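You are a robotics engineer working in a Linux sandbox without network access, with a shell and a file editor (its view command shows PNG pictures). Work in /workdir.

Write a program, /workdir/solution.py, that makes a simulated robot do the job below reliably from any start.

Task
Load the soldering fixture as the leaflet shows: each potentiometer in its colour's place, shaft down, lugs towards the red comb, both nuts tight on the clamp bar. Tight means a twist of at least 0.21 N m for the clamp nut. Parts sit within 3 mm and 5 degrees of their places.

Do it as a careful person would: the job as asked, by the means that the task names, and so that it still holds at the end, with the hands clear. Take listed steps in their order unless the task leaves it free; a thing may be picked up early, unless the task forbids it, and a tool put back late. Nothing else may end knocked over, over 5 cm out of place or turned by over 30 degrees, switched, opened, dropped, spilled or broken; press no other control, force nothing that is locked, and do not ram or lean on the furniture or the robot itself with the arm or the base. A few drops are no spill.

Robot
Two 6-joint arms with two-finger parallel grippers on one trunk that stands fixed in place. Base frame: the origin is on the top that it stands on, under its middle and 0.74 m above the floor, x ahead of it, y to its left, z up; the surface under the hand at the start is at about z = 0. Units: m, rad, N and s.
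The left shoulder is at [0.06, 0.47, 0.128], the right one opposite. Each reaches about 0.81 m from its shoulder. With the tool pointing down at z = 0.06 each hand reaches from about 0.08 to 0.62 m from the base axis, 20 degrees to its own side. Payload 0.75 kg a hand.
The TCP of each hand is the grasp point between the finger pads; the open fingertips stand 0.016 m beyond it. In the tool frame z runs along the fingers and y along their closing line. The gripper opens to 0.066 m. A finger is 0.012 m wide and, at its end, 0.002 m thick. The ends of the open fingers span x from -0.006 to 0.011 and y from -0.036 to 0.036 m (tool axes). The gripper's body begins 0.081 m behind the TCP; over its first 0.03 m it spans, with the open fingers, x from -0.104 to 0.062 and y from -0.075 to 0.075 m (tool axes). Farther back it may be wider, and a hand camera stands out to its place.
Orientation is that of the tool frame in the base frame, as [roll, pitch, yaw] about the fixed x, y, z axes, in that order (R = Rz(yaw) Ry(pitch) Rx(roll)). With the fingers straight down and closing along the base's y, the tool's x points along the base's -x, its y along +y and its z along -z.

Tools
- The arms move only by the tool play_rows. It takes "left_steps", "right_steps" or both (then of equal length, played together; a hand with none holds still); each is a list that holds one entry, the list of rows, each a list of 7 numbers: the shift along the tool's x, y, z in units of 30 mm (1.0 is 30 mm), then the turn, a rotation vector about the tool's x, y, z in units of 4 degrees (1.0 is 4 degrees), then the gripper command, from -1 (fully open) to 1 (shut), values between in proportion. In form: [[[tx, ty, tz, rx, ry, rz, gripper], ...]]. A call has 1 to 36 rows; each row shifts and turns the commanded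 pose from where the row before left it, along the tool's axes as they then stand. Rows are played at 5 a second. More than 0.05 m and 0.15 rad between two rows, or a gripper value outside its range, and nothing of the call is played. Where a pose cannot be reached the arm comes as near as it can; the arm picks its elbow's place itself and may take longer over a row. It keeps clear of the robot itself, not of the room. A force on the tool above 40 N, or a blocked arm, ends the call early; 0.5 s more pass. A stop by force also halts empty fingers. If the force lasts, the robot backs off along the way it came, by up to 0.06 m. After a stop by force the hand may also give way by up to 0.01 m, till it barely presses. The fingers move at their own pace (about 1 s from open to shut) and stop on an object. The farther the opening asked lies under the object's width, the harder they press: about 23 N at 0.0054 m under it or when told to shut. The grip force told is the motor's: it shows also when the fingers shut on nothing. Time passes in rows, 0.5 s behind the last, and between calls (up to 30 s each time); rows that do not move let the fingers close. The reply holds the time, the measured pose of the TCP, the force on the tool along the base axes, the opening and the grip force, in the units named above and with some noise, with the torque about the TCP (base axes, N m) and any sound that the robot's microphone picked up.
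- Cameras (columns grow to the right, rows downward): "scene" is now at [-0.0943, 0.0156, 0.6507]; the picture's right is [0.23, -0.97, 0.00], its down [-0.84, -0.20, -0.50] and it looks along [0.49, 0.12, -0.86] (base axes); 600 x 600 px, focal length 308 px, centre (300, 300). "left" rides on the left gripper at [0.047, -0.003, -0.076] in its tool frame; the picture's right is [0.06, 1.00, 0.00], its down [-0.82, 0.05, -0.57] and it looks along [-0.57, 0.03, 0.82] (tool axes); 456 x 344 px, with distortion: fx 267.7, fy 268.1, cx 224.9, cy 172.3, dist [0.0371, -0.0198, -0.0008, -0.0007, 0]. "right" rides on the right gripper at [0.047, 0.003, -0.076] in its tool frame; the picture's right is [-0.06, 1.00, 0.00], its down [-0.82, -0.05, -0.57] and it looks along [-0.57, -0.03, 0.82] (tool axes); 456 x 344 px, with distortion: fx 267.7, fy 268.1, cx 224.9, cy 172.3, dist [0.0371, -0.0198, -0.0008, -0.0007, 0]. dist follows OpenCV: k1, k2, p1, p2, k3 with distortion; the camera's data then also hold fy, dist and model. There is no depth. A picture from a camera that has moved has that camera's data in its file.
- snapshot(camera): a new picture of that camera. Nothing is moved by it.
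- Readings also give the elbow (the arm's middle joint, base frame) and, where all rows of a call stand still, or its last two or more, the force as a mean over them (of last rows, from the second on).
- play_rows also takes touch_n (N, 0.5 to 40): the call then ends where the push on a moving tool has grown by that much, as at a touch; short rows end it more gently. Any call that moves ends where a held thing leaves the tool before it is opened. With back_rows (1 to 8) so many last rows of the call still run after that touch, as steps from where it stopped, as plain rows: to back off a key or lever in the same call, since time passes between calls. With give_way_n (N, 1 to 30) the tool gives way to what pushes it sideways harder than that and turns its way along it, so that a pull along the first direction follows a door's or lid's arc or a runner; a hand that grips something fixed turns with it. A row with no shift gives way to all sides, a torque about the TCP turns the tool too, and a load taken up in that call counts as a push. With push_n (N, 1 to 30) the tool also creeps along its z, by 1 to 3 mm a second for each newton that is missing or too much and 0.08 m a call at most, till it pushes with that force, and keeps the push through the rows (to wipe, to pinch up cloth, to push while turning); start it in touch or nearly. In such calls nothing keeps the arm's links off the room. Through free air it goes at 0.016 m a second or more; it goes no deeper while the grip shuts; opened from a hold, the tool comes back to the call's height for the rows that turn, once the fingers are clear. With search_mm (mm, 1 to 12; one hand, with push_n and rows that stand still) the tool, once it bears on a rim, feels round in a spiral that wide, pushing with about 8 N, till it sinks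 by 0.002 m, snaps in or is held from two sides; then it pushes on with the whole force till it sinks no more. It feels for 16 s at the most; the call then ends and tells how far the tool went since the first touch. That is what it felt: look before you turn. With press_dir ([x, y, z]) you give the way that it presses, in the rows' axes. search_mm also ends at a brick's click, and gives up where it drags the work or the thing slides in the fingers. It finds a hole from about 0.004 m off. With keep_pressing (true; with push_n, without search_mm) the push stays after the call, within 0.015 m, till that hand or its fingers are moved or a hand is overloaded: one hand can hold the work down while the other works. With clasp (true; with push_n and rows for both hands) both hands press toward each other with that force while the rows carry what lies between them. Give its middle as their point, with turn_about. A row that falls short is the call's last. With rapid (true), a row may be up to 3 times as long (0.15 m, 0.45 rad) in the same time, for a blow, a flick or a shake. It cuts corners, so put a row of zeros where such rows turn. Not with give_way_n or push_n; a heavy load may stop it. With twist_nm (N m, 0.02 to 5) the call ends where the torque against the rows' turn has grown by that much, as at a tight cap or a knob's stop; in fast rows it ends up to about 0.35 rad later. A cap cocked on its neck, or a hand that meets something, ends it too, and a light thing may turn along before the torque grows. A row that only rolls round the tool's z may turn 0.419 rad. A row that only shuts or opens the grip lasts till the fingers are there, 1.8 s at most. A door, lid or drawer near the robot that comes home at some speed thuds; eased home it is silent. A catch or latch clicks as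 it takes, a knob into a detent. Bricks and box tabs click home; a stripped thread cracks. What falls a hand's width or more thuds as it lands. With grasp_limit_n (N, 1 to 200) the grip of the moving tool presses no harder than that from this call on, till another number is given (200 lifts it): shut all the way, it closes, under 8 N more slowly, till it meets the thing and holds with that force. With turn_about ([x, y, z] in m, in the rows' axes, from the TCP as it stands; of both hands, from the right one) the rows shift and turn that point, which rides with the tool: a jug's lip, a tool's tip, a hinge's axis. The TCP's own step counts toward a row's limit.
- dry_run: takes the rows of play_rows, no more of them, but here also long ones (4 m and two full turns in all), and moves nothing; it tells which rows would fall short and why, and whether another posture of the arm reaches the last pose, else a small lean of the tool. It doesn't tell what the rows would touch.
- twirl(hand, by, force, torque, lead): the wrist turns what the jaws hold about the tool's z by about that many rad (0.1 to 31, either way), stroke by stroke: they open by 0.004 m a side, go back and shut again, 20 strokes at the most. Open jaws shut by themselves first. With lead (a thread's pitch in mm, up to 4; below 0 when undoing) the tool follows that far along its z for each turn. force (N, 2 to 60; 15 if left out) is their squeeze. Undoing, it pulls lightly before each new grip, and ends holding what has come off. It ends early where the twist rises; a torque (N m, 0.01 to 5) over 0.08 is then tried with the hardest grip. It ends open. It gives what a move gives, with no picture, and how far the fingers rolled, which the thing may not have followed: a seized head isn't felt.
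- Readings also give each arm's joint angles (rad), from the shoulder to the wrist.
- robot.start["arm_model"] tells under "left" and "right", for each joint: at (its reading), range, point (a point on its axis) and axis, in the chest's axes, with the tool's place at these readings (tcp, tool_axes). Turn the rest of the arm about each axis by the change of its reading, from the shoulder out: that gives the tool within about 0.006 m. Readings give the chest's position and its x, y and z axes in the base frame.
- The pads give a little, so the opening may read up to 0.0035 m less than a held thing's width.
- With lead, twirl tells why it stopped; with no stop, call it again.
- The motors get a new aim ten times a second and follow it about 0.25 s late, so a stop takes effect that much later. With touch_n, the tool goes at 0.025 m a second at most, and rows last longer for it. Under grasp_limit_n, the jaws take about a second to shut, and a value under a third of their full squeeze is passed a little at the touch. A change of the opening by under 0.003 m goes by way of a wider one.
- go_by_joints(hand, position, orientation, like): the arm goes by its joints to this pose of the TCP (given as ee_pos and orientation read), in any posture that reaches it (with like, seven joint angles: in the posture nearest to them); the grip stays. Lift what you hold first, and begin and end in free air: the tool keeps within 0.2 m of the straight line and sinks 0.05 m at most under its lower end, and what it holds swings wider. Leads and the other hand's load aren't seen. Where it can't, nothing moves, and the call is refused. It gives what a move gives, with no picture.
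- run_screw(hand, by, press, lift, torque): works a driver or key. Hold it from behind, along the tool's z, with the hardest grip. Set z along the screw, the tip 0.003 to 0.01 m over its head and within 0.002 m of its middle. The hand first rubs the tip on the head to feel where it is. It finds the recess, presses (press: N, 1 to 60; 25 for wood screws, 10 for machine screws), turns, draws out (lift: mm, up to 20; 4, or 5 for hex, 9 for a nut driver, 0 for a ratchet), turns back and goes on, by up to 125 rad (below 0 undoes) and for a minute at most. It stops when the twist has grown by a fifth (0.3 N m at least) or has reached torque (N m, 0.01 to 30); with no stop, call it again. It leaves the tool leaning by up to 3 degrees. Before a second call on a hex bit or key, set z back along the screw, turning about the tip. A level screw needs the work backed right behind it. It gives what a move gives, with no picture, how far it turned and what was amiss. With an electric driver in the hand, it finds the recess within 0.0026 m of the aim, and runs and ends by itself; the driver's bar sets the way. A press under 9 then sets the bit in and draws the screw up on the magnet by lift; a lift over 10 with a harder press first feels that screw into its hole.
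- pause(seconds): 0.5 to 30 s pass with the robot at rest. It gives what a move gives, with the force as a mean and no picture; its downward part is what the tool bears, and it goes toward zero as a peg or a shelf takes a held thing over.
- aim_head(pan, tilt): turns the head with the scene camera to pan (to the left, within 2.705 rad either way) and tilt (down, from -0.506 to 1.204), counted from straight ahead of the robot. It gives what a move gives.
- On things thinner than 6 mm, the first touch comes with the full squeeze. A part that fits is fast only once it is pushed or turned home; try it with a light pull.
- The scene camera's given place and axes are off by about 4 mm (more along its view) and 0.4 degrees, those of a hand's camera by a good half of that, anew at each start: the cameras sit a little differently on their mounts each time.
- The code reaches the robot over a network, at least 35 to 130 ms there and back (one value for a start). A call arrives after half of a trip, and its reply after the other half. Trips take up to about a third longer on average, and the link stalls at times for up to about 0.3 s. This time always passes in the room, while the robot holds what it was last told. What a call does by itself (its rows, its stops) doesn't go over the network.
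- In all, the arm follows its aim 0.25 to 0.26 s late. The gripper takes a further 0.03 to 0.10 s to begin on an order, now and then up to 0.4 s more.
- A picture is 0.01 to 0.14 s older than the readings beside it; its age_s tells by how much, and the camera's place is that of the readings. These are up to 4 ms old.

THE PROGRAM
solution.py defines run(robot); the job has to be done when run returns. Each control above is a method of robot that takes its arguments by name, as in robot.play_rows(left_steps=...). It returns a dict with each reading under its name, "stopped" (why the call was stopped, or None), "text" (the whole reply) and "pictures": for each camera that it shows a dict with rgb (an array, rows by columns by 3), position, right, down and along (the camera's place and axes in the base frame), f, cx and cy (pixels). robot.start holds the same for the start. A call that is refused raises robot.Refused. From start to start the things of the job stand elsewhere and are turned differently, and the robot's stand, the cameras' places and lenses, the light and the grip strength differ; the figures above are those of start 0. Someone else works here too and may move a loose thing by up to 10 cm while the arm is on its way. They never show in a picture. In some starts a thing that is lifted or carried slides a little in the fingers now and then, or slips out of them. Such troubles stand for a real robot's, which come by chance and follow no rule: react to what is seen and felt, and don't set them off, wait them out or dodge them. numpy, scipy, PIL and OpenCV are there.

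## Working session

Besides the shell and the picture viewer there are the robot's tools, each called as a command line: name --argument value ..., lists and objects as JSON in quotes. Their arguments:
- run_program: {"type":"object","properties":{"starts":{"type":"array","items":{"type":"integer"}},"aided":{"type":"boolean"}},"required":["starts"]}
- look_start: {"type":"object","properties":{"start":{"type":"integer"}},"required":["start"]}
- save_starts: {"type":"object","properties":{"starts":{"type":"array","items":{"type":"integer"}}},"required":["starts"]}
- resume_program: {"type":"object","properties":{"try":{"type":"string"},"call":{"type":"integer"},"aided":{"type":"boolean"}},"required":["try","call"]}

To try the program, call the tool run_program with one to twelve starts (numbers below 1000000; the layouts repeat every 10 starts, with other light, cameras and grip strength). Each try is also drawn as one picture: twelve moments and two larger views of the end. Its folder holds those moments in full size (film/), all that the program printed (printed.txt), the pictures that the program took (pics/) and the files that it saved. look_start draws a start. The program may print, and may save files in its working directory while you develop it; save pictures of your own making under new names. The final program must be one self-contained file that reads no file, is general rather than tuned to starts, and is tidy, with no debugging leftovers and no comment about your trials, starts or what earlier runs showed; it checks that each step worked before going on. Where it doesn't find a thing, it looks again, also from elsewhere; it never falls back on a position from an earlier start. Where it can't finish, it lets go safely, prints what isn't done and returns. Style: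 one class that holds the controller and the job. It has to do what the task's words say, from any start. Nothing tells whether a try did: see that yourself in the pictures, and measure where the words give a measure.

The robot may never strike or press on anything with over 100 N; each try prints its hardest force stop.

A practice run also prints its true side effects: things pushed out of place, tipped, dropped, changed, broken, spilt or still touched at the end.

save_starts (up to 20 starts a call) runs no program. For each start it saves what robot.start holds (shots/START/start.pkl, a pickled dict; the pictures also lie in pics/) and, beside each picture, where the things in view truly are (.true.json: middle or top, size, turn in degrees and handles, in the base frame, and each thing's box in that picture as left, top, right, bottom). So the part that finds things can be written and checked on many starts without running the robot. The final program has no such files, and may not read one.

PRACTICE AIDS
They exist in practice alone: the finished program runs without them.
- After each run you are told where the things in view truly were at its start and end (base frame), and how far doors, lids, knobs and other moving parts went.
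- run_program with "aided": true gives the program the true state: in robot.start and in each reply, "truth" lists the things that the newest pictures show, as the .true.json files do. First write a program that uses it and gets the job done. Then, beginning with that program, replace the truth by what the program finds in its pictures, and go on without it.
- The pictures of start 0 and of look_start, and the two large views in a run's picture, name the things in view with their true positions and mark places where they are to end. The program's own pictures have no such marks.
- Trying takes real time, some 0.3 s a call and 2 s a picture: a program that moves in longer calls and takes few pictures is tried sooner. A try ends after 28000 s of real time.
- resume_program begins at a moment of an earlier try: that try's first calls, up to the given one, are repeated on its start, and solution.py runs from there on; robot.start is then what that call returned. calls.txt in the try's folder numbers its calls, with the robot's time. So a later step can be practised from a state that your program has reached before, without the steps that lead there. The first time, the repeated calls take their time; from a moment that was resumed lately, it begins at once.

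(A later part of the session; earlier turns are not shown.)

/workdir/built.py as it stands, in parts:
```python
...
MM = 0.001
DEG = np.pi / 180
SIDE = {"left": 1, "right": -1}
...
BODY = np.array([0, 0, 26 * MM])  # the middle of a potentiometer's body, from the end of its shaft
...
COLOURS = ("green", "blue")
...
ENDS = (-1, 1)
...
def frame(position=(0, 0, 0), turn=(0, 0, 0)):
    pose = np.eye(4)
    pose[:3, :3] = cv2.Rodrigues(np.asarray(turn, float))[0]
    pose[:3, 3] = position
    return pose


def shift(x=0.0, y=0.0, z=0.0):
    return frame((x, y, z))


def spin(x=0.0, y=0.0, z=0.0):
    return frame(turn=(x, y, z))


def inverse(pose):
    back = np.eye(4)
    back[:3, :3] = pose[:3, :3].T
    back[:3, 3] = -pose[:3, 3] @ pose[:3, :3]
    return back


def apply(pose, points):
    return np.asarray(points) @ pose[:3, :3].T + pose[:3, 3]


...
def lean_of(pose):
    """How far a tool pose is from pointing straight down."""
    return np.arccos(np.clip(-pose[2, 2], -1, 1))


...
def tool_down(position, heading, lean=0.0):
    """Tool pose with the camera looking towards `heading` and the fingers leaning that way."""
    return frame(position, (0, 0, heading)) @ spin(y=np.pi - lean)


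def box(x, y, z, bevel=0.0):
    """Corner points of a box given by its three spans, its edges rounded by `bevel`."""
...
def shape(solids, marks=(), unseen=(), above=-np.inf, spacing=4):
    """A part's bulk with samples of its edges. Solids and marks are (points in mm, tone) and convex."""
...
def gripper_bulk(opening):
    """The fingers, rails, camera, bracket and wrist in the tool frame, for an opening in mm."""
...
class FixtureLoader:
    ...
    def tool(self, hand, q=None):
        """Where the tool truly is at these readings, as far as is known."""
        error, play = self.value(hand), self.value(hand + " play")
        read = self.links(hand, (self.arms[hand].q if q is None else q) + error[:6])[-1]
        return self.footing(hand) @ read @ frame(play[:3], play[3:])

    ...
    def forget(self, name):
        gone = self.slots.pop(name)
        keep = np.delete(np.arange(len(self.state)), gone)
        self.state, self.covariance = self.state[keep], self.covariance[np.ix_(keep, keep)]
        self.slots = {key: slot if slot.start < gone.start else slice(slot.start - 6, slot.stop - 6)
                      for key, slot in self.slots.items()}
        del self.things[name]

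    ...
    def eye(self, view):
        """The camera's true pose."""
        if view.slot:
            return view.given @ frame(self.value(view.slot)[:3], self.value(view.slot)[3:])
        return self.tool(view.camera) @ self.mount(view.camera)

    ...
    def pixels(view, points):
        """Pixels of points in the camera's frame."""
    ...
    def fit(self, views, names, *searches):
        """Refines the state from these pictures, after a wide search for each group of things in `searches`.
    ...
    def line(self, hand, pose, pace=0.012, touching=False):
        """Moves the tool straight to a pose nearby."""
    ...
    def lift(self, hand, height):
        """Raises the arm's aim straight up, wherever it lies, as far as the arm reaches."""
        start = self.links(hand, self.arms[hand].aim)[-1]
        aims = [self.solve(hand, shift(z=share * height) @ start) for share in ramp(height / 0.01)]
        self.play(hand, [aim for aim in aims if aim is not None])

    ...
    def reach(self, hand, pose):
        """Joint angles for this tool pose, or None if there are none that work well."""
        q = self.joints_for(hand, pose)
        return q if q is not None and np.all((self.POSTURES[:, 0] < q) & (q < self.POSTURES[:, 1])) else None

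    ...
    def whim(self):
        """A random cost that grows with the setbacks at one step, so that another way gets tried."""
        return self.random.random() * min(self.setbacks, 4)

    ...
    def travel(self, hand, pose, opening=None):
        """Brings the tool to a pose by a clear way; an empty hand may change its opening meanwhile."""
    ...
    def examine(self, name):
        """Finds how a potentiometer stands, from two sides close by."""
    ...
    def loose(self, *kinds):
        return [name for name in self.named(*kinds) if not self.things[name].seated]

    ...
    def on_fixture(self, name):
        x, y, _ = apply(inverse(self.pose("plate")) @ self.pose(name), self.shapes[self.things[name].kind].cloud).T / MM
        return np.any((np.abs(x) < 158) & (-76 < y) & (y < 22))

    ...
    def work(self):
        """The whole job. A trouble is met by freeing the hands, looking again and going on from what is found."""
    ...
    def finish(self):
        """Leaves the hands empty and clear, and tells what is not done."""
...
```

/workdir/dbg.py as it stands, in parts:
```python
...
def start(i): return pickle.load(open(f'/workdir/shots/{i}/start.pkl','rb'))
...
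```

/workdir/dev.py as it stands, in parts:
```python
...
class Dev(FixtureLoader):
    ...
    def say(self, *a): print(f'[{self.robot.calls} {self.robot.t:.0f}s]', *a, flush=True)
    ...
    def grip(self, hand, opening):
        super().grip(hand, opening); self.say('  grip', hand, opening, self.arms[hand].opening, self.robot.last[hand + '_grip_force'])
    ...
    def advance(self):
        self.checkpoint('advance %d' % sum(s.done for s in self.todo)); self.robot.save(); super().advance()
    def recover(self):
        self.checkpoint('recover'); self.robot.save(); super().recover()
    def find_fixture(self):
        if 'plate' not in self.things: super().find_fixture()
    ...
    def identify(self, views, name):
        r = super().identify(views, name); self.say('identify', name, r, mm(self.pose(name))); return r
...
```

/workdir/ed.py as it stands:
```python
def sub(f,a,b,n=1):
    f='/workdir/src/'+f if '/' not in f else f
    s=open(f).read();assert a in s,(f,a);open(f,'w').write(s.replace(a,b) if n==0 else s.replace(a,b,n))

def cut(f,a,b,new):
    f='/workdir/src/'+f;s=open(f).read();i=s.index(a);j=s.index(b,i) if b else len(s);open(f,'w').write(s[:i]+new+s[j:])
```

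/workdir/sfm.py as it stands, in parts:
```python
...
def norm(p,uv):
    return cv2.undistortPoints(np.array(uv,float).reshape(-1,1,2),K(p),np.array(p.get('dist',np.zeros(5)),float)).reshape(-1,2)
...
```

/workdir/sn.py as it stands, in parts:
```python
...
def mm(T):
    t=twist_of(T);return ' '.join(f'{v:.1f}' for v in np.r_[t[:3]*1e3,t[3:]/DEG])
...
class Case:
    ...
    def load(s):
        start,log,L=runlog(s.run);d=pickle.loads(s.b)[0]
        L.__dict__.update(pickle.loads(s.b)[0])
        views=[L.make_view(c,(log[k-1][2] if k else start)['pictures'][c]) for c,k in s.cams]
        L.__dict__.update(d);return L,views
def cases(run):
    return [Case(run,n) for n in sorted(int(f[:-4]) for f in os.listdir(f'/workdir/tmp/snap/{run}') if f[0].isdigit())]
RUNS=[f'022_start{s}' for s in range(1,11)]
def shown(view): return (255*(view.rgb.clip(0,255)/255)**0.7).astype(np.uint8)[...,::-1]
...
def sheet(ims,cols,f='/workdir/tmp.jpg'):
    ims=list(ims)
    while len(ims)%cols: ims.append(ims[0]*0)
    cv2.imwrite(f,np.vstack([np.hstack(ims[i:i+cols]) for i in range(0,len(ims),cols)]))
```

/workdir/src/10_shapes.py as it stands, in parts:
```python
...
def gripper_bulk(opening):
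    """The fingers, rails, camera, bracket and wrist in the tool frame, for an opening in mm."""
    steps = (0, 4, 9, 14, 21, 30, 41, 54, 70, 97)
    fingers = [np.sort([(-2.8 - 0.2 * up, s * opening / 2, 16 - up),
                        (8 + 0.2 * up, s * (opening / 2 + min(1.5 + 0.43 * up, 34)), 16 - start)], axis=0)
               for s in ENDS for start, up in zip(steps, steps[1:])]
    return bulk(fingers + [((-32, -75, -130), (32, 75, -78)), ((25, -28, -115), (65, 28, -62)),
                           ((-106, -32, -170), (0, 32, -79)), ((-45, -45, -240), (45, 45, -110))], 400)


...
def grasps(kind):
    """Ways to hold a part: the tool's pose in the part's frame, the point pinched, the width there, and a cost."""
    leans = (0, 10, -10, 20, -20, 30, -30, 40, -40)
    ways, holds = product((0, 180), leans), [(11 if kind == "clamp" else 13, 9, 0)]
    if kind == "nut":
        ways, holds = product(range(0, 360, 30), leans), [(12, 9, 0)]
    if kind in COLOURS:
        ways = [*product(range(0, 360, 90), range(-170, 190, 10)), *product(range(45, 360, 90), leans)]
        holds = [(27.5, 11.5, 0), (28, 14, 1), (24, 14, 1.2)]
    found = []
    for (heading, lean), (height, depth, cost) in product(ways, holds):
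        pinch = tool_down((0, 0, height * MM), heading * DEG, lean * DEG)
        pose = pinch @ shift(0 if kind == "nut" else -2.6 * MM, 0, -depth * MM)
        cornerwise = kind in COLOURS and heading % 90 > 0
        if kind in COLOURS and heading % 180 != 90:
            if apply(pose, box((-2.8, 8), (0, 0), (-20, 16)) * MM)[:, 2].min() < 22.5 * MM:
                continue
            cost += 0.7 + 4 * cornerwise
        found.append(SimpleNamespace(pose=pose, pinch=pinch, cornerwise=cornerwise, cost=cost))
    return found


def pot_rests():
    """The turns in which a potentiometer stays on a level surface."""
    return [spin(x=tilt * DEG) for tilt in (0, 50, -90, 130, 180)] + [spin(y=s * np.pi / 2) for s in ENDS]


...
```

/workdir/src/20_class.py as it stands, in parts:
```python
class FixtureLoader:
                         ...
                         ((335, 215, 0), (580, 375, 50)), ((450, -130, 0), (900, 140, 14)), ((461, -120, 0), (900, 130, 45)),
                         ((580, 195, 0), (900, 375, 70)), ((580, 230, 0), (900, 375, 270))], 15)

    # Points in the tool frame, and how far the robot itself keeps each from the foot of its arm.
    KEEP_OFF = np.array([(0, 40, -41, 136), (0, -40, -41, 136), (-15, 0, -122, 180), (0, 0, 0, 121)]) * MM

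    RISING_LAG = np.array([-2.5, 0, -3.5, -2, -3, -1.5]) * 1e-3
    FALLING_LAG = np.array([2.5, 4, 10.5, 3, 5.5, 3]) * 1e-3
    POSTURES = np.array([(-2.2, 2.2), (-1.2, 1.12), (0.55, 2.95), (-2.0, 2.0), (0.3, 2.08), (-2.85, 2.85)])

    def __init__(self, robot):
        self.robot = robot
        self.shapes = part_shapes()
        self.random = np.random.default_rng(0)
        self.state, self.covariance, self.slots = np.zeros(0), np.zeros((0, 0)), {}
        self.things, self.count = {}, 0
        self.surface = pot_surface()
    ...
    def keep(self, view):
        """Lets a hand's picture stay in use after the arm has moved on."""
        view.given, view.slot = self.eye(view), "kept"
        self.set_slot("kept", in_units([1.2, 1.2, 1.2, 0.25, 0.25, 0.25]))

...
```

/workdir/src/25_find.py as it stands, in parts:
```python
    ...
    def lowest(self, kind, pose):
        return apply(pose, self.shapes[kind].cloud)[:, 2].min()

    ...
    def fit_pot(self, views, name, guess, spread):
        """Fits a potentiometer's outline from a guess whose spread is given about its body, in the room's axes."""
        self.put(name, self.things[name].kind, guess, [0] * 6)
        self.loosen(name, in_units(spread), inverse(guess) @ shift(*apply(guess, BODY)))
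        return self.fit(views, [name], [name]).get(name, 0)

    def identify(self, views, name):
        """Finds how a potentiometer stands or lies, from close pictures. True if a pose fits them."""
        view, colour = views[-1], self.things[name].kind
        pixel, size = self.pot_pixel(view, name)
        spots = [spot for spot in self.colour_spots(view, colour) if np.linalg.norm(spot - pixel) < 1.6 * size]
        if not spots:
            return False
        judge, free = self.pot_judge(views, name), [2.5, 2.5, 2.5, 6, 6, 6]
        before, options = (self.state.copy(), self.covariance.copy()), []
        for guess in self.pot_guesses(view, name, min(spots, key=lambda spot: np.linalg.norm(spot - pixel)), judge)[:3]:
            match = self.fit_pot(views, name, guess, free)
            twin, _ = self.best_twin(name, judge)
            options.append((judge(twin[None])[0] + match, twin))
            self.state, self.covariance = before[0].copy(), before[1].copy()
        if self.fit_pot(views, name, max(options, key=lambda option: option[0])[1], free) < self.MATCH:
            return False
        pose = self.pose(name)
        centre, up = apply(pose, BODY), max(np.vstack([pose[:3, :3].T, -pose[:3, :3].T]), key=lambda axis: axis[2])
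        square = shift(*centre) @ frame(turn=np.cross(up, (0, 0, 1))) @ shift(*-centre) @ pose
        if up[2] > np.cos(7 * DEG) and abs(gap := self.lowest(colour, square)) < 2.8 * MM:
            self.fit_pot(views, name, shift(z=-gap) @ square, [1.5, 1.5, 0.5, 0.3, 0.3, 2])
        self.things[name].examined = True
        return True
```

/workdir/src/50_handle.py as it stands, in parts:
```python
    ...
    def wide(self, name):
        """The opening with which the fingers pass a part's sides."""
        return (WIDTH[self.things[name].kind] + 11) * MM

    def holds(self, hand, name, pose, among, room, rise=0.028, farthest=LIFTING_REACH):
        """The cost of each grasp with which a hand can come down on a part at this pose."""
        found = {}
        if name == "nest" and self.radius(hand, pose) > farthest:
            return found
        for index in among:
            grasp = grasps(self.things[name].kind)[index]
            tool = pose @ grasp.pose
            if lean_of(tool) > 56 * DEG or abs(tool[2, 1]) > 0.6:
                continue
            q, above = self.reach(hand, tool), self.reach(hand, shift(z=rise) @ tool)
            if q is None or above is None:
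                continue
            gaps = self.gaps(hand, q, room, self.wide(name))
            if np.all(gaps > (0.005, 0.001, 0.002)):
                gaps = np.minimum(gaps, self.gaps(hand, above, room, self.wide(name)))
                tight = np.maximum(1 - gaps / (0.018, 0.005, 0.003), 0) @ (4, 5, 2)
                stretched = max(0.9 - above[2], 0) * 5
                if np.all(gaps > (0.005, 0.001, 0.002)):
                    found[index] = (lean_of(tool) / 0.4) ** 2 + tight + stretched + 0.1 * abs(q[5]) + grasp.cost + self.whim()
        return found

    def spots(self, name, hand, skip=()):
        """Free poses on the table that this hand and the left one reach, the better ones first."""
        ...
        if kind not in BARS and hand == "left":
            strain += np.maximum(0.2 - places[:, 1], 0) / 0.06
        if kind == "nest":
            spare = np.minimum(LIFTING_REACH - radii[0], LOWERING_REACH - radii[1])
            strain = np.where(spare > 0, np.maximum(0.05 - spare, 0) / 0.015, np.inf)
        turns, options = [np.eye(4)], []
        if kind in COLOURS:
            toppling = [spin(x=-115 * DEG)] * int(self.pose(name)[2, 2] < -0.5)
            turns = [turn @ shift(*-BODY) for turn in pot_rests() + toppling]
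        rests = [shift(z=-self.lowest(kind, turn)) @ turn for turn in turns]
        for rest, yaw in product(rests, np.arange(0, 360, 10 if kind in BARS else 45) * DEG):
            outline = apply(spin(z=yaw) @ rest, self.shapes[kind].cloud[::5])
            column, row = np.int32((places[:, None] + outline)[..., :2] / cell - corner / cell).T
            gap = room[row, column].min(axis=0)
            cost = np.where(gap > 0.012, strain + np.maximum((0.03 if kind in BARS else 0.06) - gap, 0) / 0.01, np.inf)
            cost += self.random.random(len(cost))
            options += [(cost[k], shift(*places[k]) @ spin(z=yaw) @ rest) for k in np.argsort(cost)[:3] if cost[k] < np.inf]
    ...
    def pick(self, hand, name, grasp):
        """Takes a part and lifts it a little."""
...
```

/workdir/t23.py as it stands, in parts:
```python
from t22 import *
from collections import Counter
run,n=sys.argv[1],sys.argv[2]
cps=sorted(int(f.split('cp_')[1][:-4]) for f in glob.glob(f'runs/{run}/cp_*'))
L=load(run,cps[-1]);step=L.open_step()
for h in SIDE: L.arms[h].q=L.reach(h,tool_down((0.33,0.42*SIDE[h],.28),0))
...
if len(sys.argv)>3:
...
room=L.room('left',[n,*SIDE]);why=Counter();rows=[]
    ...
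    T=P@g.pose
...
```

```bash
cd /workdir; cat > t25.py <<'E'
from sn import *
ims=[]
for run in RUNS[3:9]:
  for c in cases(run):
    if len(c.cams)==3 and 'insert' in c.stack and c.searches[-1] in(['comb'],['clamp']):
        L,V=c.load();L.fit(V,c.names,*c.searches)
        for v,h in ((V[1],'left'),(V[2],'left'),(V[2],'right')):
            to=inverse(L.eye(v))@L.tool(h);p=L.pixels(v,apply(to,(0,0,-.09)));half=110 if v.camera=='right' else 75;sc=440/(2*half)
            if not(0<p[0]<v.rgb.shape[1] and 0<p[1]<v.rgb.shape[0]): continue
            im=cv2.resize(cv2.getRectSubPix(shown(v),(2*half,2*half),tuple(p)),(440,440),interpolation=cv2.INTER_CUBIC)
            im=(255*(im/255)**.6).astype(np.uint8)
            for b in gripper_bulk(14).boxes[-4:-3]:
                C=box(*b.T);P=(L.pixels(v,apply(to,C))-p+half)*sc
                for i in range(8):
                    for j in (1,2,4):
                        if not i&j: cv2.line(im,tuple(np.int32(P[i]).tolist()),tuple(np.int32(P[i|j]).tolist()),(0,255,255),1)
            ims.append(im)
        break
  if len(ims)>=6: break
sheet(ims[:6],3)
E
python t25.py
```

```text
(no output)
```

View /workdir/tmp.jpg

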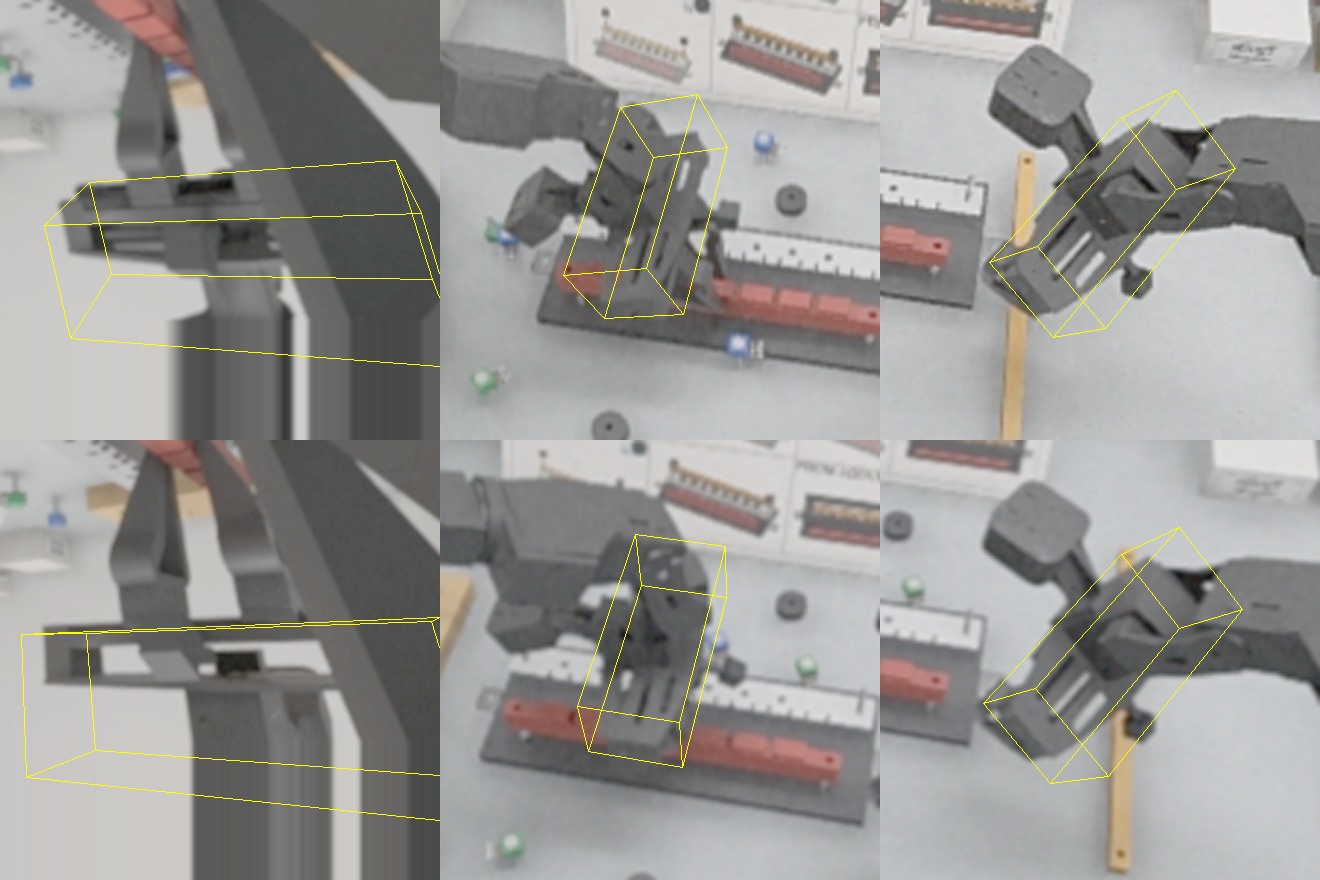

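```bash
cd /workdir; python - <<'E'
from ed import *
sub('10_shapes.py','((-32, -75, -130), (32, 75, -78))','((-32, -75, -108), (32, 75, -79))')
sub('10_shapes.py','((-45, -45, -240), (45, 45, -110))','((-45, -45, -240), (45, 45, -105))')
sub('10_shapes.py','range(-170, 190, 10))','(*range(-170, 190, 10), -45, 45))')
cut('25_find.py','''        pose = self.pose(name)
        centre, up =''','        self.things[name].examined = True\n        return True','''        pose, tilt = self.pose(name), 2
        centre, up = apply(pose, BODY), max(np.vstack([pose[:3, :3].T, -pose[:3, :3].T]), key=lambda axis: axis[2])
        square = shift(*centre) @ frame(turn=np.cross(up, (0, 0, 1))) @ shift(*-centre) @ pose
        if up[2] > np.cos(7 * DEG) and self.lowest(colour, square) < 2.8 * MM:
            pose, tilt = square, 0.3
        if (gap := self.lowest(colour, pose)) < 2.8 * MM:
            self.fit_pot(views, name, shift(z=-gap) @ pose, [1.5, 1.5, 0.3, tilt, tilt, 2])
''')
sub('50_handle.py','for turn in pot_rests() + toppling]','for turn in pot_rests()[:-1] + toppling]')
sub('10_shapes.py','''    """The turns in which a potentiometer stays on a level surface."""
    return [spin(x=tilt * DEG) for tilt in (0, 50, -90, 130, 180)] + [spin(y=s * np.pi / 2) for s in ENDS]''','''    """The turns in which a potentiometer stays on a level surface; in the last it barely does."""
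    return [spin(y=s * np.pi / 2) for s in ENDS] + [spin(x=tilt * DEG) for tilt in (0, 50, -90, 180, 130)]''')
cut('50_handle.py','            gaps = self.gaps(hand, q, room, self.wide(name))','        return found\n\n    def spots','''            gaps = self.gaps(hand, q, room, self.wide(name))
            if np.all(gaps > least):
                gaps = np.minimum(gaps, self.gaps(hand, above, room, self.wide(name)))
                tight = np.maximum(1 - gaps / (0.018, 0.005, 0.003), 0) @ (4, 5, 2)
                stretched = max(0.9 - above[2], 0) * 5
                if np.all(gaps > least):
                    found[index] = (lean_of(tool) / 0.4) ** 2 + tight + stretched + 0.1 * abs(q[5]) + grasp.cost + self.whim()
''')
sub('50_handle.py','''        found = {}
        if name == "nest"''','''        found, least = {}, np.array([5, 1, 2] if self.setbacks < 2 else [0, -2, 1]) * MM
        if name == "nest"''')
E
python t23.py 022_start2 'green 3' s | tail -11
cat > drop.py <<'E'
RESUME=None
def true_pots(L):
    return [t for t in L.robot.last_truth if 'potent' in t['name']] if hasattr(L.robot,'last_truth') else []
def report(L,name):
    T=[t for n,k,r in L.robot.log[-1:] for t in r.get('truth',[]) if 'potent' in t['name']]
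    P=L.pose(name);c=apply(P,(0,-.006,.016))
    if T:
        t=min(T,key=lambda t:np.linalg.norm(c-t['centre']))
        L.say('TRUTH',name,'est tilt %.1f'%(np.arccos(P[2,2])/DEG),'up',P[2,:3],'yaw %.0f'%(np.arctan2(P[1,0],P[0,0])/DEG),'d',(c-t['centre'])*1e3,'true',t.get('tilt'),t.get('yaw'),t.get('foot_top_z'))
_ident=Dev.identify
def ident(self,views,name):
    r=_ident(self,views,name)
    if r: report(self,name)
    return r
Dev.identify=ident
def toss(L,name,rng):
    if not L.things[name].examined: L.examine(name)
    kind=L.things[name].kind;room=L.room('left',[name,*SIDE])
    takes=L.holds('left',name,L.pose(name),range(len(grasps(kind))),room)
    if not takes: return
    k=min(takes,key=lambda k:takes[k]+3*rng.random());L.pick('left',name,grasps(kind)[k])
    for spot in L.spots(name,'left')[:60]:
        for _ in range(10):
            T=tool_down((*spot[:2,3],rng.uniform(.045,.07)),rng.uniform(0,6.28),rng.uniform(-.7,.7))
            q=L.reach('left',T)
            if q is not None and np.all(L.gaps('left',q,L.room('left'),.03,name)>(.02,.02,.012)):
                L.travel('left',T);L.grip('left',.03);L.forget(name);L.lift('left',.04);return
    raise RuntimeError('no spot')
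def experiment(L):
    print('wall',time.strftime('%X'));rng=np.random.default_rng(int(abs(L.robot.start['left_ee_pos'][0])*1e4))
    L.find_fixture()
    while L.uncalibrated: L.advance()
    for k in range(8):
        try:
            names=[n for n in L.loose(*COLOURS) if not L.on_fixture(n)]
            toss(L,names[0],rng)
        except RuntimeError as e: print('trouble(toss):',e);L.recover()
        if k%4==3: L.recover()
    try: L.work()
    except (RuntimeError, L.robot.Refused) as e: print('trouble:',e)
    L.finish();print('wall',time.strftime('%X'))
E
python build.py dev.py drop.py; rm -rf src_024; cp -r src src_024
```

```text
Counter({'reach': 49}) 97
1.1775948350590268 40 False [15.75  2.18 22.48] [-0.02  0.02  2.45  0.4   1.29  0.32]
-1.2265145264952473 40 False [14.1  -0.23 22.48] [-0.01  0.    2.46  0.41  1.29 -2.81]
-8.030611750862182 45 False [17.14 -7.03 16.97] [-0.05  0.09  2.42  0.42  1.34  0.28]
-8.610847836461543 30 False [12.6  -7.61 23.17] [ 0.06 -0.12  2.51  0.36  1.18  0.43]
-13.14460266260281 10 True [ -5.93 -12.14  24.95] [ 0.27 -0.48  2.71  0.21  0.9   1.5 ]
-14.645625508765011 50 False [ 18.39 -13.65   4.59] [-0.07  0.16  2.39  0.43  1.39  0.24]
-15.289844086328214 20 True [-10.29   3.32  24.  ] [ 0.04 -0.45  2.73  0.43  0.94  1.13]
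-15.7207047397509 30 False [ 10.71 -14.72  23.17] [ 0.08 -0.13  2.52  0.36  1.19 -2.7 ]
   green 3 198.2 551.7 0.0 0.0 0.0 -36.9 tilt 0 left lean 40 in pot 40 corner False -> 134.0 170.0 0.0 -0.0 -0.0 -90.0 tilt 0 1.8
   green 3 134.0 170.0 0.0 -0.0 -0.0 -90.0 tilt 0 left lean 0 in pot 0 corner False -> seat 0.9
```

```bash
cd /workdir; python - <<'E'
from ed import *
sub('20_class.py','(-2.85, 2.85)','(-2.92, 2.92)')
E
python t23.py 022_start2 'green 3' s | tail -11 | head -4; python - <<'E'
import sys;sys.argv=['x']
exec(open('/workdir/sn.py').read())
import time
# smoke test of identify on one old picture
c=Case('022_start5',58);L,V=c.load();L.setbacks=0
t=time.time();print(L.identify(V,'green 3'),mm(L.pose('green 3')),time.time()-t)
L.keep(V[0]);t=time.time();print(L.identify(V+V,'green 3'),mm(L.pose('green 3')),time.time()-t)
E
python build.py dev.py drop.py; rm -rf src_024; cp -r src src_024
```

```text
Counter({'reach': 41}) 105
8.265519761296915 50 False [17.03  9.27 21.96] [-0.06  0.14  2.4   0.44  1.4  -2.89]
3.6143421694275766 45 False [15.63  4.61 22.2 ] [-0.04  0.07  2.43  0.42  1.35 -2.85]
1.1775948350590268 40 False [15.75  2.18 22.48] [-0.02  0.02  2.45  0.4   1.29  0.32]
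True 388.8 35.9 3.7 -1.0 0.8 -58.0 0.8618967533111572
True 388.9 35.9 3.3 -0.9 0.7 -58.1 1.3593478202819824
```

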